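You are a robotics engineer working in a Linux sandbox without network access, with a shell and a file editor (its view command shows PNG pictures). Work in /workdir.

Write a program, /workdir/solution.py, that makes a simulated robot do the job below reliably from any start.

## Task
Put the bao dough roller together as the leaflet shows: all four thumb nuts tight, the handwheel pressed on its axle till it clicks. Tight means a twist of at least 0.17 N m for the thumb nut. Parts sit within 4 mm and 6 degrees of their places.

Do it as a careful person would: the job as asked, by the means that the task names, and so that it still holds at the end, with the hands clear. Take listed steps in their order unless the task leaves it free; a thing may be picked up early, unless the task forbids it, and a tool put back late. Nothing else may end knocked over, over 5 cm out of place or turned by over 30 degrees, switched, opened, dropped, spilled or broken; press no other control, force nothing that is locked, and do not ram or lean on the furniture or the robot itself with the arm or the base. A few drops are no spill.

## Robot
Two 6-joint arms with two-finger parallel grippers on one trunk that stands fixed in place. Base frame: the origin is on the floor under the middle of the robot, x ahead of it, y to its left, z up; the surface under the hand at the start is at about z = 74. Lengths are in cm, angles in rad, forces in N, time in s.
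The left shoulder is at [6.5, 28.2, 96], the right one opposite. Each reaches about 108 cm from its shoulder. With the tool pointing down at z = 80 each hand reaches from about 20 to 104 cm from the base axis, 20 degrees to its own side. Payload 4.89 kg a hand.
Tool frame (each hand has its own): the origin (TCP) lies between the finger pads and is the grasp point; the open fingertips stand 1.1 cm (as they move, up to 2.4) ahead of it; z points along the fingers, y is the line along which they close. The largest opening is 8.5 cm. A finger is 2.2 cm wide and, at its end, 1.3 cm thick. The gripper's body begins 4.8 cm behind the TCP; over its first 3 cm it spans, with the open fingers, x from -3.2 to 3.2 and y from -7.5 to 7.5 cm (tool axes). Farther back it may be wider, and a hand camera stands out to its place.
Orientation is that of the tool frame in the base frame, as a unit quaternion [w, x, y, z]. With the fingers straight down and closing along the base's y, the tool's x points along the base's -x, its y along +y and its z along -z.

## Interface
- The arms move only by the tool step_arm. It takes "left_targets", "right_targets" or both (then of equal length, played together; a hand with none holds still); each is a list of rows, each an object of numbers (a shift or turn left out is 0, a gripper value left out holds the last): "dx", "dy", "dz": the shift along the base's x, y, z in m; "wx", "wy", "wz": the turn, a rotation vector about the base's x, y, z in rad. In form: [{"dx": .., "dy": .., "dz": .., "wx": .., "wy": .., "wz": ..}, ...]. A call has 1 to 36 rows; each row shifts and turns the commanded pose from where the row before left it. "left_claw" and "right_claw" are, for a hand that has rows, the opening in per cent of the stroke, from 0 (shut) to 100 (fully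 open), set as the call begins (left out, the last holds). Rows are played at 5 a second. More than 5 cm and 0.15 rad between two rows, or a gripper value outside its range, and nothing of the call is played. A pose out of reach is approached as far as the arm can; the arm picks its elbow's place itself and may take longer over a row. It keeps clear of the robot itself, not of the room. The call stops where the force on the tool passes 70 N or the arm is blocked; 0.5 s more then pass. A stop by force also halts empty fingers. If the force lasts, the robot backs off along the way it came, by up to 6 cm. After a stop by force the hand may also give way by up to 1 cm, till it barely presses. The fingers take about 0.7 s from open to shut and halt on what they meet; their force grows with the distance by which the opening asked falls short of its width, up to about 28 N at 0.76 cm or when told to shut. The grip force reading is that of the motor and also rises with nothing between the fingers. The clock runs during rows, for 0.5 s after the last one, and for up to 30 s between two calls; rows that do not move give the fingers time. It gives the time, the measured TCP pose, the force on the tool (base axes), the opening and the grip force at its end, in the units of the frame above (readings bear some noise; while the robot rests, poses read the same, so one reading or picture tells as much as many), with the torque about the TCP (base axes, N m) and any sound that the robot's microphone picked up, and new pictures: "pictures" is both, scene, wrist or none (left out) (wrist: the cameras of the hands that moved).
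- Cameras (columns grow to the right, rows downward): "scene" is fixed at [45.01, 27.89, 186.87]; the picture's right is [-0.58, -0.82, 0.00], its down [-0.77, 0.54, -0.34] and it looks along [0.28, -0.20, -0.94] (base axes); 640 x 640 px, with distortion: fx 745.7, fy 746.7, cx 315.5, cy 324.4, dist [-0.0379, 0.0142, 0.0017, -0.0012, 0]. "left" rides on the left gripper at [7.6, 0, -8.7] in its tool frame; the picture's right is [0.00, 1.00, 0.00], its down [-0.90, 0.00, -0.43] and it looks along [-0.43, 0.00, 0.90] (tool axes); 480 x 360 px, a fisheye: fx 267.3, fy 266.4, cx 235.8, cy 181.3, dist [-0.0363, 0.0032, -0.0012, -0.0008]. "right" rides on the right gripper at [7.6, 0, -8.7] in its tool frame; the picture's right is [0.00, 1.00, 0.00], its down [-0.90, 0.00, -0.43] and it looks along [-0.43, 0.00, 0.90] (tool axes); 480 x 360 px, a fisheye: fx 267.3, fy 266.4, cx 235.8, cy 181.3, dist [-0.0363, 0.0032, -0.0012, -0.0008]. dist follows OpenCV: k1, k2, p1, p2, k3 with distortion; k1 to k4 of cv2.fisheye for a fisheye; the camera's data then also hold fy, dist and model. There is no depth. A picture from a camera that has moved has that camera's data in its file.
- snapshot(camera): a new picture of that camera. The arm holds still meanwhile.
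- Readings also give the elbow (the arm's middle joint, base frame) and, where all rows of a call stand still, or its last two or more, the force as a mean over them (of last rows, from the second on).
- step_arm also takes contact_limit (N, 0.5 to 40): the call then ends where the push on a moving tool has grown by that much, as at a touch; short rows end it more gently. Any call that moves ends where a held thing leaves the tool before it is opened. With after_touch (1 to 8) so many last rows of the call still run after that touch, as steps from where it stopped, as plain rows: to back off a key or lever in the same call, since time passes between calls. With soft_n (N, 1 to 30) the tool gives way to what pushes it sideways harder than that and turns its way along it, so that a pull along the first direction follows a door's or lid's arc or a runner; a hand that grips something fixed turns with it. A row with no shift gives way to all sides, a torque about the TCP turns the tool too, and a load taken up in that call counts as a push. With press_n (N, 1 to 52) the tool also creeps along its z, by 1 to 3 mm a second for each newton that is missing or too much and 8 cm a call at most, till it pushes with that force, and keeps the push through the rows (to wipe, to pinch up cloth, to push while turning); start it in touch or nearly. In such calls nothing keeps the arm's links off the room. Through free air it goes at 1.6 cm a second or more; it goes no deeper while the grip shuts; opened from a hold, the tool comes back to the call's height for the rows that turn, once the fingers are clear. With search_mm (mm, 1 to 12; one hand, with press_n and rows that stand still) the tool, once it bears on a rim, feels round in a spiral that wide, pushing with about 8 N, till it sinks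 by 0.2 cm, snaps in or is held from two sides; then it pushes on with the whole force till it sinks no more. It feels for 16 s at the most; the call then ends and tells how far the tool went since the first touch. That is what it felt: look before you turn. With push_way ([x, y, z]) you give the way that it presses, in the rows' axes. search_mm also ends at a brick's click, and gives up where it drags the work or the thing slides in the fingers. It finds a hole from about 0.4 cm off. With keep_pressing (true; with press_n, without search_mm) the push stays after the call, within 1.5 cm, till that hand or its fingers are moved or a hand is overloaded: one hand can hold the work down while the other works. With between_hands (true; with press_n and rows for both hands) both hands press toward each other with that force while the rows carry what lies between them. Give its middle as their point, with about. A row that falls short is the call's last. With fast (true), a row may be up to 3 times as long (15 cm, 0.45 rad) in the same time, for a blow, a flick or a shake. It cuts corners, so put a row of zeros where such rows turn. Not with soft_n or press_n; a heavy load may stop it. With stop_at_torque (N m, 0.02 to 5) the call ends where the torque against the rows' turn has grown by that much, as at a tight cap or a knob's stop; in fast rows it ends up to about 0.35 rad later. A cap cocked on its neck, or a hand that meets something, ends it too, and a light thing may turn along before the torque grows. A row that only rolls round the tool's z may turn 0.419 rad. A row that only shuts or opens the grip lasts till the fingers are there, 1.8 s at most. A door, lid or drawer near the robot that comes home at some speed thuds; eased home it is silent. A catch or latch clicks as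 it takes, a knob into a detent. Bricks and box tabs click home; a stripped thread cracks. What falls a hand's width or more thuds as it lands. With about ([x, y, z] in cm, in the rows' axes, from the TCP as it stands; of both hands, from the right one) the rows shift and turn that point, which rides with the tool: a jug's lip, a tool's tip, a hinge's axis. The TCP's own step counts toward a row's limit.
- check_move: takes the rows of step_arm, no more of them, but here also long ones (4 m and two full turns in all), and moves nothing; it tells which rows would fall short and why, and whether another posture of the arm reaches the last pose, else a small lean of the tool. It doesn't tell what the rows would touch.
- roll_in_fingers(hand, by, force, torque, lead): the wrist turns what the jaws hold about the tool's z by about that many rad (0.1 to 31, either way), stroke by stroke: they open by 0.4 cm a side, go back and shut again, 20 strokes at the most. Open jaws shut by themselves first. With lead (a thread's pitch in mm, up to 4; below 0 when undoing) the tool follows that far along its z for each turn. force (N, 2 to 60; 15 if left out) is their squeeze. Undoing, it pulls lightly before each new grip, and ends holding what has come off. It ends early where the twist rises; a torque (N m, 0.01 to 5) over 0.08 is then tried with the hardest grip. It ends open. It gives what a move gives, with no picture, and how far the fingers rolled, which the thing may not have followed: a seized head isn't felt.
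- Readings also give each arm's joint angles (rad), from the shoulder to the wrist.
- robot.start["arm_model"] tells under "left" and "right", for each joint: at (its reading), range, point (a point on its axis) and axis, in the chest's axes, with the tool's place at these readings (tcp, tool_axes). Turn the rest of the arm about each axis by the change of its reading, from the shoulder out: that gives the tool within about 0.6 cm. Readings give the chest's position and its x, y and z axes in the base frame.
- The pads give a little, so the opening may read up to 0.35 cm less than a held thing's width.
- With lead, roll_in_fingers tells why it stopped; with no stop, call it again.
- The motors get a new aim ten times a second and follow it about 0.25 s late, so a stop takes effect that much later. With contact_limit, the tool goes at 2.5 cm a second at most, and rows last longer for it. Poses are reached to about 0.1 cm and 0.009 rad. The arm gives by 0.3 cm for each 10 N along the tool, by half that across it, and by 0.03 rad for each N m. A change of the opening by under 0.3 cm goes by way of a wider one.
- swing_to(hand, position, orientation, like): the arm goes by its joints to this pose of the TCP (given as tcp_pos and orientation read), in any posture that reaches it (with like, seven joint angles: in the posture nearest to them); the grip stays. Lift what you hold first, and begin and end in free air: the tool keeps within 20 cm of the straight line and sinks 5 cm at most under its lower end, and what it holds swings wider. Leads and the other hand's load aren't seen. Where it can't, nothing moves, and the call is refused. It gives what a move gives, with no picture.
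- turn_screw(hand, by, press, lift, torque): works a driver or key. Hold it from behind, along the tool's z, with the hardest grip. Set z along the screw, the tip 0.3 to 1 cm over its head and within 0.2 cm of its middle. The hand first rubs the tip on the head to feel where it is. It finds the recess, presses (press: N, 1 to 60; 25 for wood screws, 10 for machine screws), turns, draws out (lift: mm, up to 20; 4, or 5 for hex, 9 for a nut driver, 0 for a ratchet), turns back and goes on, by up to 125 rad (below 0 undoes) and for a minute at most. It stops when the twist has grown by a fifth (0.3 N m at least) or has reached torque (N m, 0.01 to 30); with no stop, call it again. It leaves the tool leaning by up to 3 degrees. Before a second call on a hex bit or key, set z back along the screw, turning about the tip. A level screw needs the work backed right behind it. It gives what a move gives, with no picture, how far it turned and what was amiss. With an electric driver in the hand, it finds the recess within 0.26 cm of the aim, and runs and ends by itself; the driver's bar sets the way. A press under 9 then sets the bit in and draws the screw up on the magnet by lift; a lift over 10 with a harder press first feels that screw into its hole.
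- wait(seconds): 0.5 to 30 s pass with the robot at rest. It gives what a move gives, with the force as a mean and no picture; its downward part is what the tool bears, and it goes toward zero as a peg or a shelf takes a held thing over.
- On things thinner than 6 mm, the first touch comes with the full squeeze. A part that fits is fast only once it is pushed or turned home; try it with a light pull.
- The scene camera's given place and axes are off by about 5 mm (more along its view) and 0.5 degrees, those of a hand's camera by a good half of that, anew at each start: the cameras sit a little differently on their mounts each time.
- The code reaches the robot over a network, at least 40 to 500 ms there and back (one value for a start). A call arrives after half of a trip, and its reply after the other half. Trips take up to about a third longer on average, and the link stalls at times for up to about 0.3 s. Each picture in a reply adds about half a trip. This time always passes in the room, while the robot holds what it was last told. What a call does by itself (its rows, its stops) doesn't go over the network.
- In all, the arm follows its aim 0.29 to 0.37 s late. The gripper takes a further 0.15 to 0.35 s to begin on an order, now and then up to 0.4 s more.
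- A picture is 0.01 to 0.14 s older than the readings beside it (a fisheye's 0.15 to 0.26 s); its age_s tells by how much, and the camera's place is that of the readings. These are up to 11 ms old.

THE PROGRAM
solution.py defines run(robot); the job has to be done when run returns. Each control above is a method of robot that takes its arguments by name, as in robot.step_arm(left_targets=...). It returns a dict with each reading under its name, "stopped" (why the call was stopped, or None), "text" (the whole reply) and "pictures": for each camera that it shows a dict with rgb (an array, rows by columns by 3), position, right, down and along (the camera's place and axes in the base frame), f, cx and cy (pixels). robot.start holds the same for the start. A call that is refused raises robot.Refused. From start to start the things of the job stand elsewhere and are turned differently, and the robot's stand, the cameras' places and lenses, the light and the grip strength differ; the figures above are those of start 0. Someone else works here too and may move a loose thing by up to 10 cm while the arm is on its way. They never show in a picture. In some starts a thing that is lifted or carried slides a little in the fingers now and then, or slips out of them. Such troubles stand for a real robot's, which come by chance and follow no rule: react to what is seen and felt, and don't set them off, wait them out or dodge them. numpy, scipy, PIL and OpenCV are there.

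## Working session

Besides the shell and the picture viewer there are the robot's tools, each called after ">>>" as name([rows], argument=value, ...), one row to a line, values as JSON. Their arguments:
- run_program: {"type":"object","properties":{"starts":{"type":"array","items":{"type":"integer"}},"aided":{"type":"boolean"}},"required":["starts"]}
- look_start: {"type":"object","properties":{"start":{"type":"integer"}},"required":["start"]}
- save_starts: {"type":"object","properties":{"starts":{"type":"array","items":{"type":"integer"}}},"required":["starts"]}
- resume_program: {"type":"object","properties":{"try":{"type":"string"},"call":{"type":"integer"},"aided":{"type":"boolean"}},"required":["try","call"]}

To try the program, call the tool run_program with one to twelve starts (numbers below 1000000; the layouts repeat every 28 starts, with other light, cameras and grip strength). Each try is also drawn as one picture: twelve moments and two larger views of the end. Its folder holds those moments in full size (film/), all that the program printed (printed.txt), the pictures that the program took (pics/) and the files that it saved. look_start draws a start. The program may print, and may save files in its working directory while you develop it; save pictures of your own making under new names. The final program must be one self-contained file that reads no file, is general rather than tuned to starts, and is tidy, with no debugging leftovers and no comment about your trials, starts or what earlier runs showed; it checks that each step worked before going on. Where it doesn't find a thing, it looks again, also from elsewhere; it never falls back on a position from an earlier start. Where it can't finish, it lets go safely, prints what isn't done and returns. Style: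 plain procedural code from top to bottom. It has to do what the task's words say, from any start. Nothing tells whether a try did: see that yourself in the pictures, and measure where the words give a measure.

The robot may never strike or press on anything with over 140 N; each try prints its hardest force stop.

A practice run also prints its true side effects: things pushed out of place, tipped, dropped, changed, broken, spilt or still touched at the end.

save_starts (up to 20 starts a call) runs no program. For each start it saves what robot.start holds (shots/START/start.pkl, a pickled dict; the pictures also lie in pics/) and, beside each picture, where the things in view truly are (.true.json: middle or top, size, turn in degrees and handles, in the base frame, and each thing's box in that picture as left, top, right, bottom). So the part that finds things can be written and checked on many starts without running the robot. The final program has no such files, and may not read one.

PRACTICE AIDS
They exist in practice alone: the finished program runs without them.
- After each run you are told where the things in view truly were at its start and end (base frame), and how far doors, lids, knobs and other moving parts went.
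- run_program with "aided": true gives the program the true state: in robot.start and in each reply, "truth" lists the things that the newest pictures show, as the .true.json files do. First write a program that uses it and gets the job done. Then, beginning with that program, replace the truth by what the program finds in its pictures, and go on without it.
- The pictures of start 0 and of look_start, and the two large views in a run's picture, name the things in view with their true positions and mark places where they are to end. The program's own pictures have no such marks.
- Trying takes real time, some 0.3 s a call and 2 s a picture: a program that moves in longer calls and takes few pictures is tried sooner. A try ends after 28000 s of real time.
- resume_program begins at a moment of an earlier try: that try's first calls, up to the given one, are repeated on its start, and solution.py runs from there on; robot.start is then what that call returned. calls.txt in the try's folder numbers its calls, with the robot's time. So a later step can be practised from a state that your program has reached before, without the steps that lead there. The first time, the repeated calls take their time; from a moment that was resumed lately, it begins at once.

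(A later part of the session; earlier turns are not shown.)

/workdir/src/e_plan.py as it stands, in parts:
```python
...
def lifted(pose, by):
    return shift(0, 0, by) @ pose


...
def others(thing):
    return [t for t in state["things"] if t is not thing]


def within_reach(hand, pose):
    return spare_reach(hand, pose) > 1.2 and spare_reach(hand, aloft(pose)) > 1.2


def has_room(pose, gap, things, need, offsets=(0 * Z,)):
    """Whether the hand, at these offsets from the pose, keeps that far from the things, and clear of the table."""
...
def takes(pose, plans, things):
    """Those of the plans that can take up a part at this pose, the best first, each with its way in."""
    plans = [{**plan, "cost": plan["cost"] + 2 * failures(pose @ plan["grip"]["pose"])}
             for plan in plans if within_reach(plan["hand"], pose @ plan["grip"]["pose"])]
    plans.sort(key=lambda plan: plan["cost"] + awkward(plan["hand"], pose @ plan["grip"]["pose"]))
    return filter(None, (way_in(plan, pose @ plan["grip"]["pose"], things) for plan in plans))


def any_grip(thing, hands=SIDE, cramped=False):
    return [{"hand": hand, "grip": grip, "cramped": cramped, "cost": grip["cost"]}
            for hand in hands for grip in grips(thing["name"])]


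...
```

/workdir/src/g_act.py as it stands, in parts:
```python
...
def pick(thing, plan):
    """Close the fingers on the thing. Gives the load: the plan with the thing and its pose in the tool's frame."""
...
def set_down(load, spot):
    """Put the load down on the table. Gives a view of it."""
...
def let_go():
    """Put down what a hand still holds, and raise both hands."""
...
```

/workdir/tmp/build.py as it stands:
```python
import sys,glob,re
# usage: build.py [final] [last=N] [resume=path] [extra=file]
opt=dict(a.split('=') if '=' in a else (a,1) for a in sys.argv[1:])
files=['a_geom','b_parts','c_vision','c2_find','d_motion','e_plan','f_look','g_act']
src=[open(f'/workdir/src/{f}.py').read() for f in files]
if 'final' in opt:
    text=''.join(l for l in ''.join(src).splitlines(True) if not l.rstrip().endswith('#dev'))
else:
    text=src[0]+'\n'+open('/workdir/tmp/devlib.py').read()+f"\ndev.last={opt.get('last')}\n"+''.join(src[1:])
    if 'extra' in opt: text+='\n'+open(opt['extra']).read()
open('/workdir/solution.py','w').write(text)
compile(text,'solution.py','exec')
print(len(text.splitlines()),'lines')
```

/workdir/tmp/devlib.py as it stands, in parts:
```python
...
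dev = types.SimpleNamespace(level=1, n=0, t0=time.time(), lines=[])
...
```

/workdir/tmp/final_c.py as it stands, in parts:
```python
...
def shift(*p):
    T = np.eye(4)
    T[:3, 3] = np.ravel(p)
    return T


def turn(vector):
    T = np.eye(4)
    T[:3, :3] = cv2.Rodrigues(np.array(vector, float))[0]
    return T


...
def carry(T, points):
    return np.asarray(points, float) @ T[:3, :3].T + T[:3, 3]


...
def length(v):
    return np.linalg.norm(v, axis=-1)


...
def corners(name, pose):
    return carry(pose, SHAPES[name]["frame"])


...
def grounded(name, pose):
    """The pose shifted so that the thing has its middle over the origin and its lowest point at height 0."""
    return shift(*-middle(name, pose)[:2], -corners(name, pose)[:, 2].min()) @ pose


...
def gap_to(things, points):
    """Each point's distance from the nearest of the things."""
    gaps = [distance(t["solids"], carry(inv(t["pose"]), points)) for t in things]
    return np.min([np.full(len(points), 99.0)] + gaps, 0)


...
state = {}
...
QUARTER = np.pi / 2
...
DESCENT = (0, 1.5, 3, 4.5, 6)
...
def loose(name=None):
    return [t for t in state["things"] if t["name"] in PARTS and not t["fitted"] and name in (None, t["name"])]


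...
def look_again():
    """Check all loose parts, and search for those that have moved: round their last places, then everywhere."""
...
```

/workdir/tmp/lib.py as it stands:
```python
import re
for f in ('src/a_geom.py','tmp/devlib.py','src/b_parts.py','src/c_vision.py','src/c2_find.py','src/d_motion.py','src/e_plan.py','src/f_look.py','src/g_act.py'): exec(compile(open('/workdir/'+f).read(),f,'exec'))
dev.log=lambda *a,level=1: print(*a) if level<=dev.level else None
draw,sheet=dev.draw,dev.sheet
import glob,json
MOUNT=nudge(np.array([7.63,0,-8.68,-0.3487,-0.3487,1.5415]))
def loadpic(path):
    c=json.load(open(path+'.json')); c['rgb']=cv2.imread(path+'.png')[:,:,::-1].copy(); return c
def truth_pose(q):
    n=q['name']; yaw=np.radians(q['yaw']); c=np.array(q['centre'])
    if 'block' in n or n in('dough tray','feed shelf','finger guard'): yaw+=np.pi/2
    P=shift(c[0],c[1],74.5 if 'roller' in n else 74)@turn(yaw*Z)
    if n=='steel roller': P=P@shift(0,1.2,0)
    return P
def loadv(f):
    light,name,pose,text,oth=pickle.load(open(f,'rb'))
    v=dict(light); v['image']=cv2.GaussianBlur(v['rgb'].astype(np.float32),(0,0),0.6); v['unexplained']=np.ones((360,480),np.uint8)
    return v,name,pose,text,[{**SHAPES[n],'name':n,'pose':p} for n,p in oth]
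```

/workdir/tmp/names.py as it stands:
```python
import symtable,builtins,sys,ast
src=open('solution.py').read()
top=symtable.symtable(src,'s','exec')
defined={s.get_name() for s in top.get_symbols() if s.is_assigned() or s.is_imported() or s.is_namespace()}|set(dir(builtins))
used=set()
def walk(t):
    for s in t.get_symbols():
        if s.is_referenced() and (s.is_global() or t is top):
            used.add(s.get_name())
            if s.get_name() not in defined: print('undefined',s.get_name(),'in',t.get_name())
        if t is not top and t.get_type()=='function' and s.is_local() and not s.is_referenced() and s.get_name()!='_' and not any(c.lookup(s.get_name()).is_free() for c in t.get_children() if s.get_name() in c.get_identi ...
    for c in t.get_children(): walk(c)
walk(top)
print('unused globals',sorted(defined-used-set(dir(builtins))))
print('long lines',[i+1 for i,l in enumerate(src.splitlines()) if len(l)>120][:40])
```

```bash
cd /workdir; cat tmp/x_drop.py | head -40; cat > tmp/x_awk.py <<'EOF'
_make_room = make_room
def make_room(steps):
    _make_room(steps)
    if getattr(dev, "awk", False): return
    dev.awk = True
    rng = np.random.default_rng(int(abs(state["robot"].start["left_tcp_pos"][0]) * 1000 + abs(state["robot"].start["right_tcp_pos"][1]) * 100))
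    side = lambda yaw: turn(yaw * Z) @ grounded("thumb nut", turn(QUARTER * X))
    up = np.eye(4)
    wanted = [[((2, -10.15), up), ((-2.3, -10.15), up), ((2, -10.3), side(QUARTER))][rng.integers(3)],
              [((5, 10.2), up), ((0, 10.4), side(QUARTER)), ((0, 10.4), side(0))][rng.integers(3)],
              [((14.1, 0), up), ((-12.5, 0), side(0)), ((7.4, -14), side(1))][rng.integers(3)]]
    nuts = loose("thumb nut")
    for (u, v), lie in wanted:
        done = False
        for nut in sorted(nuts, key=lambda t: length(t["pose"][:3, 3] - carry(state["base"], [u, v, 0]))):
            plans = [p for p in any_grip(nut) if (lie is up) or p["grip"]["tilt"] > 0.6]
            for plan in islice(takes(nut["pose"], plans, others(nut)), 30):
                for k in range(12):
                    spot = state["base"] @ shift(u, v, 0) @ lie @ turn(k * np.pi / 6 * Z)
                    pose = lifted(spot @ plan["grip"]["pose"], 0.3 * (lie is not up))
                    if (pose[2, 2] < -0.55 and within_reach(plan["hand"], pose) and has_room(pose, 2.9, others(nut), 0.12, DESCENT)
                            and gap_to([t for t in others(nut) if t["name"] != "base"], corners("thumb nut", spot)).min() > 2):
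                        done = True
                        break
                if done: break
            if done: break
        dev.log("AWKWARD", u, v, lie[:3, 2], done)
        if done:
            nuts = [t for t in nuts if t is not nut]
            load = pick(nut, {**plan, "seat": spot})
            load["gap"] = 2.9
            set_down(load, spot)
    let_go()
    look_again()
EOF
python3 tmp/build.py extra=tmp/x_awk.py; python3 tmp/names.py | head; cat tmp/t7.py
```

```text
_carry = dev.carry
dev.dropped = set()
def _dropper(load, path):
    _carry(load, path)
    if not hasattr(dev, "rng"):
        dev.rng = np.random.default_rng(int(1000 * abs(state["robot"].start["left_tcp_pos"][0]) + DROP_SEED))
    key = sum(t["fitted"] for t in state["things"])
    if key in dev.dropped or "lie" in load or "seats" not in load or dev.rng.random() > DROP_P.get(load["thing"]["name"], 0.3):
        return
    dev.dropped.add(key)
    k = int(dev.rng.uniform(0.15, 1.0) * len(path))
    hand = load["hand"]
    k0 = max(0, k - 3)
    if k0: go(hand, *path[1:k0 + 1], step=2.8)
    move(hand, *path[k0:k + 1], step=2.8, gap=load["grip"]["width"] + 1.2, gain=0)
    move(hand, gap=0, rest=3, gain=0)
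    dev.log("DROPPED", load["thing"]["name"], "at", (tool(hand) @ load["held"])[:3, 3], k, len(path))
    raise Trouble("test drop")
dev.carry = _dropper
DROP_P, DROP_SEED = {"finger guard": 0.7, "handwheel": 0.7, "thumb nut": 0.25, "feed shelf": 0.5}, 3
1750 lines
unused local spacing in rims
unused local centre in rims
unused local a in rims
unused local b in rims
unused local c in rims
unused local along in rims
unused local diameter in rims
unused local centre in rectangle
unused local size in rectangle
unused local corners in rectangle
import sys; sys.path.insert(0,'tmp')
from lib import *
import pickle,time
L=pickle.load(open('tmp/layouts.pkl','rb'))
def setup(k):
    bx,by,T=L[k]
    base=shift(74.5 if bx<77.5 else 79.5,by,74)
    things=[{**SHAPES['base'],'name':'base','pose':base},{**SHAPES['leaflet'],'name':'leaflet','pose':base@shift(28.5,0,0)@turn(-np.pi/3*Y)}]
    for q in T:
        if q['name'] in SHAPES: things.append({**SHAPES[q['name']],'name':q['name'],'pose':truth_pose(q),'fitted':False})
    w=[t for t in things if t['name']=='wooden roller'][0]['pose']
    things.append({**SHAPES['rest'],'name':'rest','pose':w@shift(3.3,0,-0.5)})
    state.update(things=things,base=base,failed=[])
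    return base,things
if __name__=='__main__':
  for k in map(int,sys.argv[1:]):
    base,things=setup(k); out=[]; t0=time.time()
    S=steps(base); fin=[thing_at(s['name'],s['seats'][0]) for s in S[:-1]]
    for step in S[2:]:
        for thing in [t for t in things if t['name']==step['name']]:
            if not next(takes(thing['pose'],any_grip(thing),[things[0]]+fin),None):
                t1=time.time(); h=plan_halfway(thing,endings(thing,step),fin); out.append(f"EARLY {thing['name']} {thing['pose'][:2,3]} {h and h['seat'][:2,3]} {time.time()-t1:.0f}s")
                if h: thing['pose']=h['seat']
    for step in S:
        loose=[t for t in things if t['name']==step['name'] and not t['fitted']]
        if not loose: out.append('MISSING '+step['name']); continue
        thing=min(loose,key=lambda t: length(t['pose'][:3,3]-step['seats'][0][:3,3]))
        t1=time.time()
        F=endings(thing,step); p=next(takes(thing['pose'],F,others(thing)),None)
        if p is None:
            h=plan_halfway(thing,F,[])
            if h is None: out.append(f"NONE {step['name']} {thing['pose'][:2,3]} {rotvec(thing['pose'])[2]:.2f} base {base[:2,3]} F{len(F)}"); thing['pose']=step['seats'][0]; thing['fitted']=True; continue
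            thing['pose']=h['seat']; p=next(takes(thing['pose'],F,others(thing)),None)
            out.append(f"{step['name'].split()[0]}({h['hand'][0]}{round(np.degrees(h['grip']['tilt']))}>{p['hand'][0]} {time.time()-t1:.0f}s)")
        thing['pose']=p['seat']; thing['fitted']=True
    print(k,f'{time.time()-t0:.0f}s',*out,flush=True)
```

>>> run_program(starts=[151,152,153,154,155,156,157,171], aided=true)

```text
start 151: the program ran to its end; ended at 2001 s after 483 calls; force stops 0; side effects: none; picture: runs/037_start151/film.png
truly, at the start (base frame, cm): brass block middle [75.4, 35.4, 75.3], turned -118.0 degrees; brass block middle [75.6, 22.1, 75.3], turned 10.0 degrees; white block middle [62.6, 20.8, 76.0], turned -41.0 degrees; white block middle [96.8, 30.5, 76.0], turned -171.0 degrees; black block middle [62.1, 32.6, 75.2], turned 73.0 degrees; black block middle [58.9, 8.1, 75.2], turned 29.0 degrees; wooden roller middle [63.6, -26.7, 76.3], turned -11.0 degrees; steel roller middle [69.9, -29.2, 76.3], turned -11.0 degrees; finger guard middle [84.5, -22.2, 75.0], turned 95.0 degrees; feed shelf middle [85.7, 33.3, 75.0], turned -99.0 degrees; dough tray middle [94.4, 12.8, 75.1], turned 123.0 degrees; thumb nut middle [76.3, -13.6, 74.7], turned 148.0 degrees; thumb nut middle [83.3, 18.0, 74.7], turned -176.0 degrees; thumb nut middle [104.4, -23.8, 74.7], turned 9.0 degrees; thumb nut middle [97.6, -21.5, 74.7], turned 113.0 degrees; handwheel middle [93.4, -29.1, 76.1], turned 180.0 degrees
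truly, at the end (base frame, cm): brass block middle [74.4, -5.0, 76.1], turned -91.0 degrees; brass block middle [74.5, 9.0, 76.1], turned 90.0 degrees; white block middle [74.5, 9.0, 79.4], turned -90.0 degrees; white block middle [74.5, -5.0, 79.4], turned -90.0 degrees; black block middle [74.5, -5.0, 82.6], turned 90.0 degrees; black block middle [74.5, 9.0, 82.6], turned 90.0 degrees; wooden roller middle [74.5, 2.1, 77.4], turned 180.0 degrees; steel roller middle [74.6, 0.9, 81.4], turned 0.0 degrees; finger guard middle [74.5, 2.0, 84.8], turned 90.0 degrees; feed shelf middle [67.3, 2.0, 79.6], turned -90.0 degrees; dough tray middle [82.1, 2.0, 75.9], turned 90.0 degrees; thumb nut middle [76.9, 9.0, 84.9], turned -110.0 degrees; thumb nut middle [72.1, 9.0, 84.9], turned 154.0 degrees; thumb nut middle [76.9, -5.0, 84.9], turned 53.0 degrees; thumb nut middle [72.1, -5.0, 84.9], turned 82.0 degrees; handwheel middle [74.6, -9.2, 81.4], turned 172.0 degrees
the thumb nut is not where it should be
The roller is put together.

start 152: the program ran to its end; ended at 1847 s after 453 calls; force stops 0; side effects: none; picture: runs/037_start152/film.png
truly, at the start (base frame, cm): brass block middle [92.7, 20.9, 75.3], turned 83.0 degrees; brass block middle [63.6, 14.1, 75.3], turned 82.0 degrees; white block middle [65.9, 29.3, 76.0], turned -98.0 degrees; white block middle [62.0, 36.8, 76.0], turned -74.0 degrees; black block middle [72.7, 22.1, 75.2], turned -103.0 degrees; black block middle [91.3, 14.8, 75.2], turned 52.0 degrees; wooden roller middle [63.7, -17.6, 76.3], turned -3.0 degrees; steel roller middle [70.3, -19.2, 76.3], turned -3.0 degrees; finger guard middle [80.6, -26.5, 75.0], turned -78.0 degrees; feed shelf middle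 [87.6, 34.3, 75.0], turned 21.0 degrees; dough tray middle [93.0, 2.0, 75.1], turned 87.0 degrees; thumb nut middle [83.7, 16.6, 74.7], turned -75.0 degrees; thumb nut middle [75.0, 14.4, 74.7], turned 65.0 degrees; thumb nut middle [87.5, -14.7, 74.7], turned -166.0 degrees; thumb nut middle [89.3, -30.4, 74.7], turned -105.0 degrees; handwheel middle [96.4, -24.9, 76.1], turned -20.0 degrees
truly, at the end (base frame, cm): brass block middle [74.5, -5.0, 76.1], turned 90.0 degrees; brass block middle [74.5, 9.0, 76.1], turned 90.0 degrees; white block middle [74.5, 9.1, 79.4], turned -90.0 degrees; white block middle [74.5, -5.0, 79.4], turned -90.0 degrees; black block middle [74.5, 9.1, 82.6], turned -90.0 degrees; black block middle [74.5, -5.1, 82.6], turned -90.0 degrees; wooden roller middle [74.5, 2.1, 77.4], turned 180.0 degrees; steel roller middle [74.5, 0.9, 81.4], turned 0.0 degrees; finger guard middle [74.5, 2.0, 84.8], turned -90.0 degrees; feed shelf middle [67.3, 2.0, 79.6], turned 90.0 degrees; dough tray middle [82.0, 2.0, 75.9], turned -90.0 degrees; thumb nut middle [76.9, 9.0, 84.9], turned -97.0 degrees; thumb nut middle [72.1, 9.0, 84.9], turned 69.0 degrees; thumb nut middle [72.1, -5.0, 84.9], turned 157.0 degrees; thumb nut middle [76.9, -5.0, 84.9], turned -143.0 degrees; handwheel middle [74.6, -9.2, 81.4], turned 179.0 degrees
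the right hand was stopped: stopped in row 1 (right hand): the held thing left the tool; the commanded pose is now the measured one
The roller is put together.

start 153: the program ran to its end; ended at 1931 s after 437 calls; force stops 0; side effects: none; picture: runs/037_start153/film.png
truly, at the start (base frame, cm): brass block middle [61.1, 11.2, 75.3], turned -11.0 degrees; brass block middle [77.7, 18.4, 75.3], turned -33.0 degrees; white block middle [72.0, 37.0, 76.0], turned -10.0 degrees; white block middle [61.6, -3.5, 76.0], turned 15.0 degrees; black block middle [67.4, 22.5, 75.2], turned -2.0 degrees; black block middle [68.1, 29.2, 75.2], turned 100.0 degrees; wooden roller middle [63.9, -28.3, 76.3], turned 2.0 degrees; steel roller middle [70.6, -29.2, 76.3], turned 2.0 degrees; finger guard middle [81.6, -28.7, 75.0], turned -114.0 degrees; feed shelf middle [92.2, 27.8, 75.0], turned -158.0 degrees; dough tray middle [93.9, 10.1, 75.1], turned 38.0 degrees; thumb nut middle [74.0, 12.2, 74.7], turned -14.0 degrees; thumb nut middle [105.2, -35.1, 74.7], turned -33.0 degrees; thumb nut middle [58.6, -11.8, 74.7], turned -109.0 degrees; thumb nut middle [65.6, -16.5, 74.7], turned -75.0 degrees; handwheel middle [93.9, -28.3, 76.1], turned 35.0 degrees
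truly, at the end (base frame, cm): brass block middle [74.5, -10.0, 76.1], turned -90.0 degrees; brass block middle [74.5, 4.0, 76.1], turned -90.0 degrees; white block middle [74.5, -9.9, 79.4], turned -90.0 degrees; white block middle [74.4, 4.1, 79.4], turned -90.0 degrees; black block middle [74.5, 4.1, 82.6], turned -90.0 degrees; black block middle [74.5, -9.9, 82.6], turned 90.0 degrees; wooden roller middle [74.5, -3.0, 77.4], turned 0.0 degrees; steel roller middle [74.5, -4.0, 81.4], turned 0.0 degrees; finger guard middle [74.5, -2.9, 84.8], turned 90.0 degrees; feed shelf middle [67.3, -2.9, 79.6], turned -90.0 degrees; dough tray middle [82.1, -2.9, 75.9], turned -90.0 degrees; thumb nut middle [72.1, 4.0, 84.9], turned -60.0 degrees; thumb nut middle [76.9, -10.0, 84.9], turned -79.0 degrees; thumb nut middle [72.1, -10.0, 84.9], turned -120.0 degrees; thumb nut middle [76.9, 4.0, 84.9], turned -96.0 degrees; handwheel middle [74.6, -14.1, 81.4], turned 179.0 degrees
The roller is put together.

start 154: the program ran to its end; ended at 2081 s after 514 calls; force stops 0; side effects: none; picture: runs/037_start154/film.png
truly, at the start (base frame, cm): brass block middle [65.6, -14.4, 75.3], turned -53.0 degrees; brass block middle [66.3, 24.0, 75.3], turned -84.0 degrees; white block middle [73.1, 14.3, 76.0], turned -33.0 degrees; white block middle [93.9, 3.3, 76.0], turned 60.0 degrees; black block middle [64.5, 41.6, 75.2], turned 111.0 degrees; black block middle [94.7, 34.9, 75.2], turned -100.0 degrees; wooden roller middle [63.5, -27.9, 76.3], turned 7.0 degrees; steel roller middle [70.2, -28.3, 76.3], turned 7.0 degrees; finger guard middle [79.5, -21.4, 75.0], turned -84.0 degrees; feed shelf middle [81.5, 41.1, 75.0], turned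 -169.0 degrees; dough tray middle [83.3, 25.6, 75.1], turned 77.0 degrees; thumb nut middle [96.6, 9.0, 74.7], turned 151.0 degrees; thumb nut middle [92.9, -14.0, 74.7], turned 49.0 degrees; thumb nut middle [90.7, -21.7, 74.7], turned -135.0 degrees; thumb nut middle [71.9, -13.9, 74.7], turned -34.0 degrees; handwheel middle [92.7, -35.1, 76.1], turned 84.0 degrees
truly, at the end (base frame, cm): brass block middle [74.5, -5.0, 76.1], turned -90.0 degrees; brass block middle [74.5, 9.0, 76.1], turned -90.0 degrees; white block middle [74.4, 9.0, 79.4], turned -90.0 degrees; white block middle [74.5, -5.0, 79.4], turned 91.0 degrees; black block middle [74.5, -4.9, 82.6], turned 90.0 degrees; black block middle [74.4, 9.0, 82.6], turned -90.0 degrees; wooden roller middle [74.5, 2.0, 77.4], turned 0.0 degrees; steel roller middle [74.5, 0.9, 81.4], turned 0.0 degrees; finger guard middle [74.5, 2.0, 84.8], turned -90.0 degrees; feed shelf middle [67.3, 1.9, 79.6], turned -90.0 degrees; dough tray middle [82.0, 2.1, 75.9], turned -89.0 degrees; thumb nut middle [72.1, 9.0, 84.9], turned 39.0 degrees; thumb nut middle [76.9, 9.0, 84.9], turned 19.0 degrees; thumb nut middle [76.9, -5.0, 84.9], turned -170.0 degrees; thumb nut middle [72.1, -5.0, 84.9], turned -36.0 degrees; handwheel middle [74.5, -9.2, 81.4], turned 175.0 degrees
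the finger guard is not where it should be
the right hand was stopped: stopped in row 25 (right hand): the held thing left the tool; the commanded pose is now the measured one
The roller is put together.

start 155: the program ran to its end; ended at 2068 s after 491 calls; force stops 0; side effects: none; picture: runs/037_start155/film.png
truly, at the start (base frame, cm): brass block middle [59.8, 11.3, 75.3], turned -17.0 degrees; brass block middle [84.9, 38.3, 75.3], turned 65.0 degrees; white block middle [72.1, 19.8, 76.0], turned 17.0 degrees; white block middle [74.3, 36.0, 76.0], turned 160.0 degrees; black block middle [62.2, 35.5, 75.2], turned -68.0 degrees; black block middle [66.8, 20.0, 75.2], turned -16.0 degrees; wooden roller middle [61.9, -23.9, 76.3], turned -10.0 degrees; steel roller middle [68.2, -26.2, 76.3], turned -10.0 degrees; finger guard middle [79.5, -18.5, 75.0], turned 104.0 degrees; feed shelf middle [95.5, 28.3, 75.0], turned -166.0 degrees; dough tray middle [93.9, 6.0, 75.1], turned 88.0 degrees; thumb nut middle [90.5, -17.4, 74.7], turned 109.0 degrees; thumb nut middle [70.7, -13.0, 74.7], turned -168.0 degrees; thumb nut middle [96.3, -6.9, 74.7], turned 106.0 degrees; thumb nut middle [87.6, -23.2, 74.7], turned -151.0 degrees; handwheel middle [81.4, -36.2, 76.1], turned 9.0 degrees
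truly, at the end (base frame, cm): brass block middle [74.6, 9.1, 76.1], turned -90.0 degrees; brass block middle [74.5, -5.0, 76.1], turned 90.0 degrees; white block middle [74.5, 9.0, 79.4], turned 90.0 degrees; white block middle [74.5, -5.0, 79.4], turned 90.0 degrees; black block middle [74.5, -5.0, 82.6], turned -90.0 degrees; black block middle [74.5, 8.9, 82.6], turned -90.0 degrees; wooden roller middle [74.6, 2.1, 77.4], turned 180.0 degrees; steel roller middle [74.5, 0.9, 81.4], turned 0.0 degrees; finger guard middle [74.5, 2.0, 84.8], turned 90.0 degrees; feed shelf middle [67.3, 2.1, 79.6], turned -90.0 degrees; dough tray middle [81.9, 2.0, 75.9], turned 90.0 degrees; thumb nut middle [72.1, 9.0, 84.9], turned 19.0 degrees; thumb nut middle [76.9, 9.0, 84.9], turned 152.0 degrees; thumb nut middle [76.9, -5.0, 84.9], turned 160.0 degrees; thumb nut middle [72.1, -5.0, 84.9], turned -179.0 degrees; handwheel middle [74.5, -9.3, 81.4], turned 1.0 degrees
the left hand was stopped: stopped in row 17 (left hand): the held thing left the tool; the commanded pose is now the measured one
the handwheel is not where it should be
The roller is put together.

start 156: the program ran to its end; ended at 2209 s after 551 calls; force stops 0; side effects: none; picture: runs/037_start156/film.png
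truly, at the start (base frame, cm): brass block middle [69.3, 17.8, 75.3], turned -118.0 degrees; brass block middle [58.6, -5.2, 75.3], turned -161.0 degrees; white block middle [91.9, 39.5, 76.0], turned 136.0 degrees; white block middle [82.4, 43.0, 76.0], turned -126.0 degrees; black block middle [64.6, 24.9, 75.2], turned -79.0 degrees; black block middle [73.0, 27.1, 75.2], turned 79.0 degrees; wooden roller middle [61.1, -26.7, 76.3], turned 15.0 degrees; steel roller middle [67.8, -26.2, 76.3], turned 15.0 degrees; finger guard middle [79.4, -25.5, 75.0], turned -84.0 degrees; feed shelf middle [84.1, 23.9, 75.0], turned 94.0 degrees; dough tray middle [93.1, 12.0, 75.1], turned -92.0 degrees; thumb nut middle [99.5, 22.1, 74.7], turned -92.0 degrees; thumb nut middle [96.9, 2.0, 74.7], turned -58.0 degrees; thumb nut middle [75.7, -10.6, 74.7], turned 170.0 degrees; thumb nut middle [92.2, -29.6, 74.7], turned -110.0 degrees; handwheel middle [88.6, -12.1, 76.1], turned -81.0 degrees
truly, at the end (base frame, cm): brass block middle [74.5, 9.1, 76.1], turned -90.0 degrees; brass block middle [74.5, -5.0, 76.1], turned -91.0 degrees; white block middle [74.5, -5.0, 79.4], turned 90.0 degrees; white block middle [74.5, 8.9, 79.4], turned -90.0 degrees; black block middle [74.4, -5.0, 82.6], turned -90.0 degrees; black block middle [74.5, 9.0, 82.6], turned 90.0 degrees; wooden roller middle [74.6, 2.0, 77.4], turned -180.0 degrees; steel roller middle [74.5, 0.9, 81.4], turned 0.0 degrees; finger guard middle [74.5, 2.0, 84.8], turned 90.0 degrees; feed shelf middle [67.3, 2.0, 79.6], turned 90.0 degrees; dough tray middle [81.9, 2.1, 75.9], turned -90.0 degrees; thumb nut middle [76.9, -5.0, 84.9], turned -127.0 degrees; thumb nut middle [76.9, 9.0, 84.9],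 turned -170.0 degrees; thumb nut middle [72.1, 9.0, 84.9], turned 87.0 degrees; thumb nut middle [72.1, -5.0, 84.9], turned -139.0 degrees; handwheel middle [74.5, -9.3, 81.4], turned 162.0 degrees
the dough tray is not where it should be
the left hand was stopped: stopped in row 1 (left hand): the held thing left the tool; the commanded pose is now the measured one
The roller is put together.

start 157: the program ran to its end; ended at 2190 s after 523 calls; force stops 0; side effects: none; picture: runs/037_start157/film.png
truly, at the start (base frame, cm): brass block middle [77.5, 21.9, 75.3], turned 84.0 degrees; brass block middle [65.6, 17.6, 75.3], turned 166.0 degrees; white block middle [60.2, 14.5, 76.0], turned 152.0 degrees; white block middle [88.5, 37.3, 76.0], turned -120.0 degrees; black block middle [71.6, 30.2, 75.2], turned -86.0 degrees; black block middle [65.1, 26.8, 75.2], turned 90.0 degrees; wooden roller middle [60.1, -20.6, 76.3], turned -5.0 degrees; steel roller middle [66.5, -22.4, 76.3], turned -5.0 degrees; finger guard middle [75.1, -23.3, 75.0], turned 92.0 degrees; feed shelf middle [91.3, 24.6, 75.0], turned -94.0 degrees; dough tray middle [94.2, -10.2, 75.1], turned 151.0 degrees; thumb nut middle [83.4, -22.6, 74.7], turned 148.0 degrees; thumb nut middle [78.0, 14.7, 74.7], turned 55.0 degrees; thumb nut middle [95.7, -21.4, 74.7], turned 21.0 degrees; thumb nut middle [92.7, 3.5, 74.7], turned 10.0 degrees; handwheel middle [92.2, -35.4, 76.1], turned 74.0 degrees
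truly, at the end (base frame, cm): brass block middle [74.5, -4.9, 76.1], turned 90.0 degrees; brass block middle [74.5, 9.0, 76.1], turned 89.0 degrees; white block middle [74.5, 9.1, 79.4], turned 90.0 degrees; white block middle [74.6, -5.0, 79.4], turned -90.0 degrees; black block middle [74.5, -5.0, 82.6], turned -90.0 degrees; black block middle [74.4, 9.1, 82.6], turned 90.0 degrees; wooden roller middle [74.5, 2.1, 77.4], turned 0.0 degrees; steel roller middle [74.5, 1.0, 81.4], turned 0.0 degrees; finger guard middle [74.5, 2.0, 84.8], turned -90.0 degrees; feed shelf middle [67.4, 2.0, 79.6], turned -90.0 degrees; dough tray middle [82.0, 2.0, 75.9], turned -90.0 degrees; thumb nut middle [72.1, -5.0, 84.9], turned 121.0 degrees; thumb nut middle [72.1, 9.0, 84.9], turned -53.0 degrees; thumb nut middle [76.9, -5.0, 84.9], turned -21.0 degrees; thumb nut middle [76.9, 9.0, 84.9], turned -64.0 degrees; handwheel middle [74.5, -9.2, 81.4], turned 180.0 degrees
the dough tray is not where it should be
the left hand was stopped: stopped in row 1 (left hand): the held thing left the tool; the commanded pose is now the measured one
the left hand was stopped: stopped in row 7 (left hand): the held thing left the tool; the commanded pose is now the measured one
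The roller is put together.

start 171: the program ran to its end; ended at 1968 s after 472 calls; force stops 0; side effects: none; picture: runs/037_start171/film.png
truly, at the start (base frame, cm): brass block middle [72.6, 27.6, 75.3], turned 1.0 degrees; brass block middle [82.7, 27.3, 75.3], turned -104.0 degrees; white block middle [66.9, 8.4, 76.0], turned -61.0 degrees; white block middle [70.4, 16.1, 76.0], turned -133.0 degrees; black block middle [73.4, 8.0, 75.2], turned -176.0 degrees; black block middle [63.9, 29.4, 75.2], turned 177.0 degrees; wooden roller middle [69.7, -36.0, 76.3], turned 3.0 degrees; steel roller middle [76.4, -36.9, 76.3], turned 3.0 degrees; finger guard middle [90.7, -30.5, 75.0], turned -13.0 degrees; feed shelf middle [91.7, 15.5, 75.0], turned -5.0 degrees; dough tray middle [99.0, -6.5, 75.1], turned -86.0 degrees; thumb nut middle [64.2, -17.5, 74.7], turned -147.0 degrees; thumb nut middle [80.1, 4.6, 74.7], turned -148.0 degrees; thumb nut middle [97.1, -20.8, 74.7], turned -100.0 degrees; thumb nut middle [90.4, -38.9, 74.7], turned 2.0 degrees; handwheel middle [100.4, -41.5, 76.1], turned -109.0 degrees
truly, at the end (base frame, cm): brass block middle [79.6, -15.0, 76.1], turned 89.0 degrees; brass block middle [79.5, -1.0, 76.1], turned -90.0 degrees; white block middle [79.4, -1.0, 79.4], turned -90.0 degrees; white block middle [79.5, -15.0, 79.4], turned -90.0 degrees; black block middle [79.5, -1.0, 82.6], turned -90.0 degrees; black block middle [79.4, -14.9, 82.6], turned 90.0 degrees; wooden roller middle [79.5, -7.9, 77.4], turned 0.0 degrees; steel roller middle [79.5, -9.1, 81.4], turned 0.0 degrees; finger guard middle [79.5, -8.0, 84.8], turned -90.0 degrees; feed shelf middle [72.3, -8.0, 79.6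], turned -90.0 degrees; dough tray middle [87.0, -8.0, 75.9], turned 90.0 degrees; thumb nut middle [81.9, -1.0, 84.9], turned -164.0 degrees; thumb nut middle [77.1, -1.0, 84.9], turned -90.0 degrees; thumb nut middle [77.1, -15.0, 84.9], turned -97.0 degrees; thumb nut middle [81.9, -15.0, 84.9], turned -10.0 degrees; handwheel middle [79.6, -19.2, 81.4], turned -180.0 degrees
the dough tray is not where it should be
The roller is put together.
```

```bash
cd /workdir; for d in runs/037_*; do echo $d; grep -E "AWKWARD|CRAMPED|righting|TROUBLE|fallen" $d/log.txt | cut -c1-190; done
```

```text
runs/037_start151
[   67.3 c17] AWKWARD 2 -10.15 [0. 0. 1.] True
[  127.8 c31] AWKWARD 5 10.2 [0. 0. 1.] False
[  127.8 c31] AWKWARD 7.4 -14 [ 0.841 -0.54   0.   ] False
[  186.3 c45]     fallen thumb nut [76.561 -8.035 74.813] up [ 0.013 -0.039  0.999] 0.76 err [-0.03 -0.04  0.13] tilt 0
[  215.1 c48]     fallen thumb nut [76.567 -8.035 74.778] up [0.011 0.04  0.999] 0.78 err [-0.03 -0.04  0.1 ] tilt 0
[ 1005.8 c299]   plan halfway right tilt 22 width 2.2 gap 2.9 drop 0 seat [ 77.508 -11.982  74.   ] up [0. 0. 1.] cost 1.54 CRAMPED
[ 1567.0 c389] TROUBLE the thumb nut is not where it should be
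[ 1623.5 c403]     fallen thumb nut [ 97.851 -17.055  74.81 ] up [ 0.034 -0.015  0.999] 0.79 err [-0.04 -0.06  0.13] tilt 0
[ 1647.1 c406]     fallen thumb nut [ 97.846 -17.034  74.774] up [-0.012  0.016  1.   ] 0.79 err [-0.06 -0.03  0.09] tilt 0
runs/037_start152
[   66.6 c17] AWKWARD -2.3 -10.15 [0. 0. 1.] False
[   66.6 c17] AWKWARD 0 10.4 [ 1. -0.  0.] False
[   66.6 c17] AWKWARD 14.1 0 [0. 0. 1.] False
[  692.5 c264] TROUBLE the right hand was stopped: stopped in row 1 (right hand): the held thing left the tool; the commanded pose is now the measured one
[  745.9 c279]     fallen finger guard [ 80.545 -26.517  75.026] up [0.01 0.   1.  ] 0.74 err [ 0.04 -0.02  0.09] tilt 0
[  794.3 c282]     fallen finger guard [ 80.539 -26.504  75.052] up [0.002 0.    1.   ] 0.75 err [ 0.04 -0.    0.1 ] tilt 0
runs/037_start153
[  131.1 c30] AWKWARD 2 -10.15 [0. 0. 1.] True
[  179.5 c44] AWKWARD 0 10.4 [ 1. -0.  0.] False
[  179.5 c44] AWKWARD -12.5 0 [ 0. -1.  0.] False
[  243.2 c58]     fallen thumb nut [ 76.454 -13.11   74.762] up [-0.009  0.035  0.999] 0.82 err [-0.04 -0.01  0.08] tilt 0
[  273.3 c61]     fallen thumb nut [ 76.435 -13.102  74.76 ] up [ 0.05  -0.006  0.999] 0.8 err [-0.06 -0.01  0.08] tilt 0
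[  846.0 c269]   plan halfway right tilt 22 width 2.2 gap 2.9 drop 0 seat [ 77.503 -16.956  74.   ] up [0. 0. 1.] cost 1.54 CRAMPED
runs/037_start154
[   64.2 c17] AWKWARD 2 -10.15 [0. 0. 1.] True
[  127.9 c31] AWKWARD 5 10.2 [0. 0. 1.] True
[  162.1 c45] AWKWARD 14.1 0 [0. 0. 1.] False
[  213.6 c58]     fallen thumb nut [76.557 -8.1   74.677] up [-0.001 -0.015  1.   ] 0.83 err [-0.04 -0.   -0.  ] tilt 0
[  241.8 c61]     fallen thumb nut [76.553 -8.083 74.723] up [0.03  0.006 1.   ] 0.78 err [-0.04  0.02  0.04] tilt 0
[  272.0 c65]     fallen thumb nut [79.573 12.273 74.732] up [-0.011 -0.024  1.   ] 0.81 err [-0.02 -0.03  0.05] tilt 0
[  299.7 c68]     fallen thumb nut [79.587 12.272 74.782] up [ 0.01  -0.078  0.997] 0.78 err [-0.   -0.02  0.1 ] tilt 0
[  799.7 c286] TROUBLE the finger guard is not where it should be
[  850.5 c300]     fallen finger guard [ 79.64  -28.575  75.03 ] up [0.004 0.001 1.   ] 0.76 err [0.04 0.02 0.09] tilt 0
[  898.5 c303]     fallen finger guard [ 79.636 -28.592  75.02 ] up [-0.006  0.     1.   ] 0.76 err [0.03 0.01 0.08] tilt 0
[ 1229.8 c364]   plan halfway right tilt 22 width 2.2 gap 2.9 drop 0 seat [ 77.538 -11.969  74.   ] up [0. 0. 1.] cost 1.54 CRAMPED
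[ 1290.6 c387] TROUBLE the right hand was stopped: stopped in row 25 (right hand): the held thing left the tool; the commanded pose is now the measured one
[ 1340.1 c402]     fallen thumb nut [ 85.211 -10.652  74.749] up [-0.025  0.01   1.   ] 0.82 err [0.02 0.05 0.07] tilt 0
[ 1363.1 c405]     fallen thumb nut [ 85.169 -10.675  74.768] up [-0.013  0.007  1.   ] 0.8 err [-0.03  0.02  0.09] tilt 0
runs/037_start155
[   66.7 c17] AWKWARD -2.3 -10.15 [0. 0. 1.] True
[  131.8 c31] AWKWARD 0 10.4 [ 1. -0.  0.] False
[  131.8 c31] AWKWARD -12.5 0 [ 0. -1.  0.] False
[  187.5 c45]     fallen thumb nut [72.219 -8.289 74.661] up [0.003 0.015 1.   ] 0.84 err [ 0.02  0.02 -0.02] tilt 0
[  215.4 c48]     fallen thumb nut [72.211 -8.284 74.714] up [-0.031 -0.014  0.999] 0.81 err [0.01 0.02 0.03] tilt 0
[  551.6 c183] TROUBLE the left hand was stopped: stopped in row 17 (left hand): the held thing left the tool; the commanded pose is now the measured one
[  605.4 c198]     fallen white block [85.151 16.756 76.158] up [0.001 0.004 1.   ] 0.72 err [-0.05  0.06  0.16] tilt 0
[  653.1 c201]     fallen white block [85.146 16.74  76.173] up [-0.002  0.004  1.   ] 0.72 err [-0.05  0.04  0.17] tilt 0
[  902.6 c304]   plan halfway right tilt 22 width 2.2 gap 2.9 drop 0 seat [ 77.507 -11.996  74.   ] up [0. 0. 1.] cost 1.54 CRAMPED
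[ 1886.4 c452] TROUBLE the handwheel is not where it should be
[ 1936.5 c466]     fallen handwheel [ 79.281 -28.056  76.123] up [-0.028 -0.025  0.999] 0.78 err [0.01 0.08 0.11] tilt 0
[ 1983.9 c469]     fallen handwheel [ 79.29  -28.063  76.098] up [-0.02  -0.006  1.   ] 0.8 err [0.01 0.05 0.06] tilt 0
runs/037_start156
[   63.2 c17] AWKWARD -2.3 -10.15 [0. 0. 1.] True
[  126.9 c31] AWKWARD 0 10.4 [ 0. -1.  0.] False
[  126.9 c31] AWKWARD 7.4 -14 [ 0.841 -0.54   0.   ] False
[  178.6 c45]     fallen thumb nut [72.3   -8.186 74.707] up [ 0.015 -0.003  1.   ] 0.81 err [-0.    0.01  0.03] tilt 0
[  206.0 c48]     fallen thumb nut [72.273 -8.174 74.79 ] up [ 0.021 -0.012  1.   ] 0.79 err [-0.03  0.02  0.11] tilt 0
[  265.0 c65] TROUBLE the dough tray is not where it should be
[  316.3 c79]     fallen dough tray [72.295 41.1   75.226] up [-0.064  0.009  0.998] 0.57 err [-0.   -0.09  0.11] tilt 0
[  364.2 c82]     fallen dough tray [72.305 41.186 75.069] up [-0.063 -0.014  0.998] 0.58 err [ 0.   -0.   -0.05] tilt 0
[  853.8 c292]   plan halfway right tilt 22 width 2.2 gap 2.9 drop 0 seat [ 71.507 -11.982  74.   ] up [0. 0. 1.] cost 1.54 CRAMPED
[ 1662.7 c430] TROUBLE the left hand was stopped: stopped in row 1 (left hand): the held thing left the tool; the commanded pose is now the measured one
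[ 1712.0 c445]     fallen thumb nut [78.827 12.335 74.896] up [-0.036  0.018 -0.999] 0.78 err [0.02 0.03 0.18] tilt 180
[ 1735.9 c448]     fallen thumb nut [78.827 12.318 74.879] up [-0.015 -0.019 -1.   ] 0.77 err [0.02 0.02 0.16] tilt 180
[ 1735.9 c448]   plan righting left tilt 0 width 2.2 gap 2.9 drop 0 seat [73.999 22.497 75.227] up [-0.859  0.496 -0.131] cost 11.14 
[ 1799.8 c464]     fallen thumb nut [73.382 22.203 75.078] up [ 0.002 -0.999 -0.046] 0.71 err [0.01 0.02 0.08] tilt 90
[ 1825.4 c467]     fallen thumb nut [73.399 22.23  75.152] up [-0.006  1.    -0.005] 0.63 err [0.02 0.06 0.15] tilt 90
[ 1825.4 c467]   plan righting left tilt 0 width 2.2 gap 4.0 drop 0 seat [73.825 22.021 74.363] up [0.    0.383 0.924] cost 2.51 
[ 1879.1 c483]     fallen thumb nut [73.766 21.999 74.723] up [-0.017 -0.016  1.   ] 0.73 err [-0.03  0.    0.04] tilt 0
[ 1904.9 c486]     fallen thumb nut [73.76  21.986 74.798] up [-0.001 -0.004  1.   ] 0.74 err [-0.04 -0.01  0.12] tilt 0
runs/037_start157
[   63.3 c17] AWKWARD 2 -10.3 [ 1. -0.  0.] False
[   63.3 c17] AWKWARD 5 10.2 [0. 0. 1.] True
[  117.2 c30] AWKWARD 7.4 -14 [ 0.841 -0.54   0.   ] False
[  170.4 c44]     fallen thumb nut [79.464 12.204 74.806] up [-0.003 -0.019  1.   ] 0.82 err [-0.04  0.01  0.12] tilt 0
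[  196.7 c47]     fallen thumb nut [79.456 12.192 74.792] up [0.013 0.029 0.999] 0.82 err [-0.04 -0.01  0.11] tilt 0
[  224.0 c51] TROUBLE the dough tray is not where it should be
[  277.7 c65]     fallen dough tray [ 92.633 -13.929  75.126] up [-0.034  0.018  0.999] 0.63 err [-0.07  0.07  0.01] tilt 0
[  326.5 c68]     fallen dough tray [ 92.65  -13.935  75.268] up [0.003 0.009 1.   ] 0.62 err [-0.05  0.06  0.16] tilt 0
[  455.1 c114] TROUBLE the left hand was stopped: stopped in row 1 (left hand): the held thing left the tool; the commanded pose is now the measured one
[  509.1 c129]     fallen brass block [65.107 17.85  75.383] up [0.006 0.006 1.   ] 0.82 err [ 0.01 -0.05  0.08] tilt 0
[  557.3 c132]     fallen brass block [65.08  17.851 75.386] up [0.005 0.008 1.   ] 0.77 err [-0.02 -0.05  0.09] tilt 0
[  808.5 c230] TROUBLE the left hand was stopped: stopped in row 7 (left hand): the held thing left the tool; the commanded pose is now the measured one
[  860.4 c245]     fallen white block [88.454 33.854 76.088] up [ 0.004 -0.003  1.   ] 0.8 err [-0.05 -0.05  0.09] tilt 0
[  907.6 c248]     fallen white block [88.448 33.863 76.097] up [-0.001 -0.003  1.   ] 0.79 err [-0.05 -0.04  0.1 ] tilt 0
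[ 1142.5 c343]   plan halfway left tilt 22 width 2.2 gap 2.6 drop 0 seat [77.528 16.011 74.   ] up [0. 0. 1.] cost 1.54 CRAMPED
runs/037_start171
[   65.1 c17] AWKWARD 2 -10.3 [ 1. -0.  0.] False
[   65.1 c17] AWKWARD 0 10.4 [ 1. -0.  0.] False
[   65.1 c17] AWKWARD 14.1 0 [0. 0. 1.] False
[  134.9 c29] TROUBLE the dough tray is not where it should be
[  189.4 c43]     fallen dough tray [100.405  -1.62   75.351] up [0.079 0.01  0.997] 0.65 err [-0.18 -0.02  0.23] tilt 0
[  238.2 c46]     fallen dough tray [100.511  -1.595  75.315] up [ 0.015 -0.006  1.   ] 0.67 err [-0.09  0.    0.2 ] tilt 0
```

```bash
cd /workdir; python3 tmp/build.py final; cp solution.py tmp/final_d.py; grep -nE "dev|truth|open\(|pickle" solution.py; awk 'length>120' solution.py; python3 tmp/names.py | grep -v "unused local"; python3 -m pyflakes solution.py 2>&1 | head; sed -n '/^def way_in/,/^def plan_righting/p' solution.py; grep -n "^ *#" solution.py; (python3 tmp/t7.py 0 1 2 3 4 5 6 7 8 9 10 11 12 13 > tmp/o1.txt & python3 tmp/t7.py 14 15 16 17 18 19 20 21 22 23 24 25 26 27 > tmp/o2.txt; wait); grep -c . tmp/o1.txt tmp/o2.txt; grep -E "NONE|None|MISSING" tmp/o1.txt tmp/o2.txt
```

```text
1609 lines
unused globals ['ALONG_X', 'ALONG_Y', 'run']
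long lines []
python3.13: No module named pyflakes
def way_in(plan, pose, things):
    """The plan with the widest opening that leaves the fingers room to come down to this pose, or None.

    In a cramped place they keep less room, and come down to a retreat from which they go in along their length.
    """
    margins, retreat, offsets = [(1.8, 0.5), (1.2, 0.4), (0.7, 0.3)], 0 * Z, DESCENT
    if plan.get("cramped"):
        margins, retreat = [(1.2, 0.4), (0.7, 0.2), (0.4, 0.08)], -5 * pose[:3, 2]
        offsets = np.vstack([np.linspace(0 * Z, retreat, 4, endpoint=False), retreat + DESCENT])
    for spare, need in margins:
        gap = min(plan["grip"]["width"] + spare, 8.5)
        if has_room(pose, gap, things, need, offsets) and within_reach(plan["hand"], shift(retreat) @ pose):
            return {**plan, "gap": gap, "retreat": shift(retreat)}
    return None


def release_height(thing, seat, grip, most):
    """How far over its seat the thing must be let go so that the hand keeps clear, or None if over most."""
    for height in np.arange(0, most + 0.01, 0.2):
        if has_room(lifted(seat @ grip["pose"], height), min(grip["width"] + 0.5, 8.5), others(thing), 0.12):
            return height
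    return None


def endings(thing, step):
    """The hands and grips that can put the thing into its seat, each with its handiest seat."""
    found = []
    for hand in SIDE:
        for grip in filter(step["suits"], grips(thing["name"])):
            seats = [seat for seat in step["seats"] if within_reach(hand, seat @ grip["pose"])]
            for seat in sorted(seats, key=lambda seat: awkward(hand, seat @ grip["pose"])):
                drop = release_height(thing, seat, grip, step["drop"])
                if drop is not None:
                    found.append({**step, "hand": hand, "grip": grip, "seat": seat, "drop": drop,
                                  "cost": grip["cost"] + awkward(hand, seat @ grip["pose"])})
                    break
    return found


def failures(pose):
    """How often the hand has failed to take something at about this pose."""
    return sum(length((pose - tried)[:3, 3]) < 2 and length(rotvec(inv(tried) @ pose)) < 0.5
               for tried in state["failed"])


def takes(pose, plans, things):
    """Those of the plans that can take up a part at this pose, the best first, each with its way in."""
    plans = [{**plan, "cost": plan["cost"] + 2 * failures(pose @ plan["grip"]["pose"])}
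             for plan in plans if within_reach(plan["hand"], pose @ plan["grip"]["pose"])]
    plans.sort(key=lambda plan: plan["cost"] + awkward(plan["hand"], pose @ plan["grip"]["pose"]))
    return filter(None, (way_in(plan, pose @ plan["grip"]["pose"], things) for plan in plans))


def any_grip(thing, hands=SIDE, cramped=False):
    return [{"hand": hand, "grip": grip, "cramped": cramped, "cost": grip["cost"]}
            for hand in hands for grip in grips(thing["name"])]


def bench():
    return carry(state["base"], BENCH)[:, :2]


def inland(points):
    """How far the points are from the nearest edge of the free table top."""
    low, high = bench()
    return np.minimum(points[:, :2] - low, high - points[:, :2]).min(1)


def free_places(things):
    places = carry(state["base"], [(u, v, 0) for u in range(-13, 18, 2) for v in range(-42, 41, 2)])
    return places[gap_to(things, places + 0.5 * Z) > 3]


def plan_halfway(thing, finishes, coming):
    """A plan that takes the thing to a free spot from which one of the finishes can take it on, or None.

    coming: things that will be in the way by then.
    """
    def best_takes(cramped):
        return [plan for hand in SIDE
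                for plan in islice(takes(thing["pose"], any_grip(thing, [hand], cramped), others(thing)), 6)]

    base, rest = state["base"], others(thing) + coming
    starts = sorted(best_takes(False) or best_takes(True), key=lambda plan: plan["cost"])
    places = sorted(free_places(rest), key=lambda p: length(p - base[:3, 3]) + 0.3 * length(p - thing["pose"][:3, 3]))
    spots = [shift(place) @ turn(k * np.pi / 4 * Z) for place in places for k in range(8)]

    @cache
    def serves(k, clear):
        return (gap_to(rest, carry(spots[k], thing["edges"][::3, :3])).min() > clear
                and all(any(takes(shift(miss) @ spots[k], finishes, rest)) for miss in SET_DOWN_MISSES))

    for clear, plan in product((2.5, 1.2), starts):
        for k, spot in enumerate(spots):
            pose = spot @ plan["grip"]["pose"]
            if (within_reach(plan["hand"], pose) and serves(k, clear)
                    and has_room(pose, plan["gap"], rest, 0.3 * clear, DESCENT)):
                return {**plan, "seat": spot}
    return None


def most_upright(name, grip):
    """The best lie in which this grip can put a part down with the hand clear of the table: its cost and itself."""
    def cost(lie):
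        lands_upright = (np.abs(lie[2, :2]) * size[2] < 0.65 * size[:2] * lie[2, 2]).all()
        return 2.5 * tilt_of(lie[2, 2]) + 4 * (not lands_upright)

    size = np.ptp(SHAPES[name]["frame"], axis=0)
    lies = [tilted @ inv(grip["pose"]) for tilted in TILTED]
    for lie in sorted(lies, key=cost):
        lie = grounded(name, lie)
        if has_room(lifted(lie @ grip["pose"], TABLE - 0.05), grip["width"], [], 0.7):
            return cost(lie), lie
    return np.inf, None


def plan_righting(thing):
18:# ---------------------------------------------------------------- poses (4 x 4, cm)
61:# ---------------------------------------------------------------- shapes
63:# An edge sample is a point, a direction and a kind: plain, a crease that may be faint, or rounded off.
156:# ---------------------------------------------------------------- the gripper
158:# The hand camera's pose in the tool's frame by its drawing; find_base corrects it.
189:# ---------------------------------------------------------------- the things
190:# Each is drawn as it sits in the finished roller, with its origin under its middle:
191:# x runs from the feed shelf to the dough tray, y to the left, z up.
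310:# ---------------------------------------------------------------- pictures
506:# ---------------------------------------------------------------- finding things on the table
709:# ---------------------------------------------------------------- moving
800:# ---------------------------------------------------------------- choosing how to hold and carry
810:# Where the fingers may close on each part: the point between them, the closing line's turn from the part's y,
811:# the width, the height that the fingertips keep, and how much worse this hold is than the best.
828:# More holds for fallen parts: the point, the turn that takes the part's y to the closing line, and the width.
1090:# ---------------------------------------------------------------- looking round
1257:# ---------------------------------------------------------------- handling
1263:# The twists (N m) asked for in turn; all are over the 0.17 of a tight nut. A weak grip slips before the higher ones.
1488:# ---------------------------------------------------------------- the job
tmp/o1.txt:14
tmp/o2.txt:14
```

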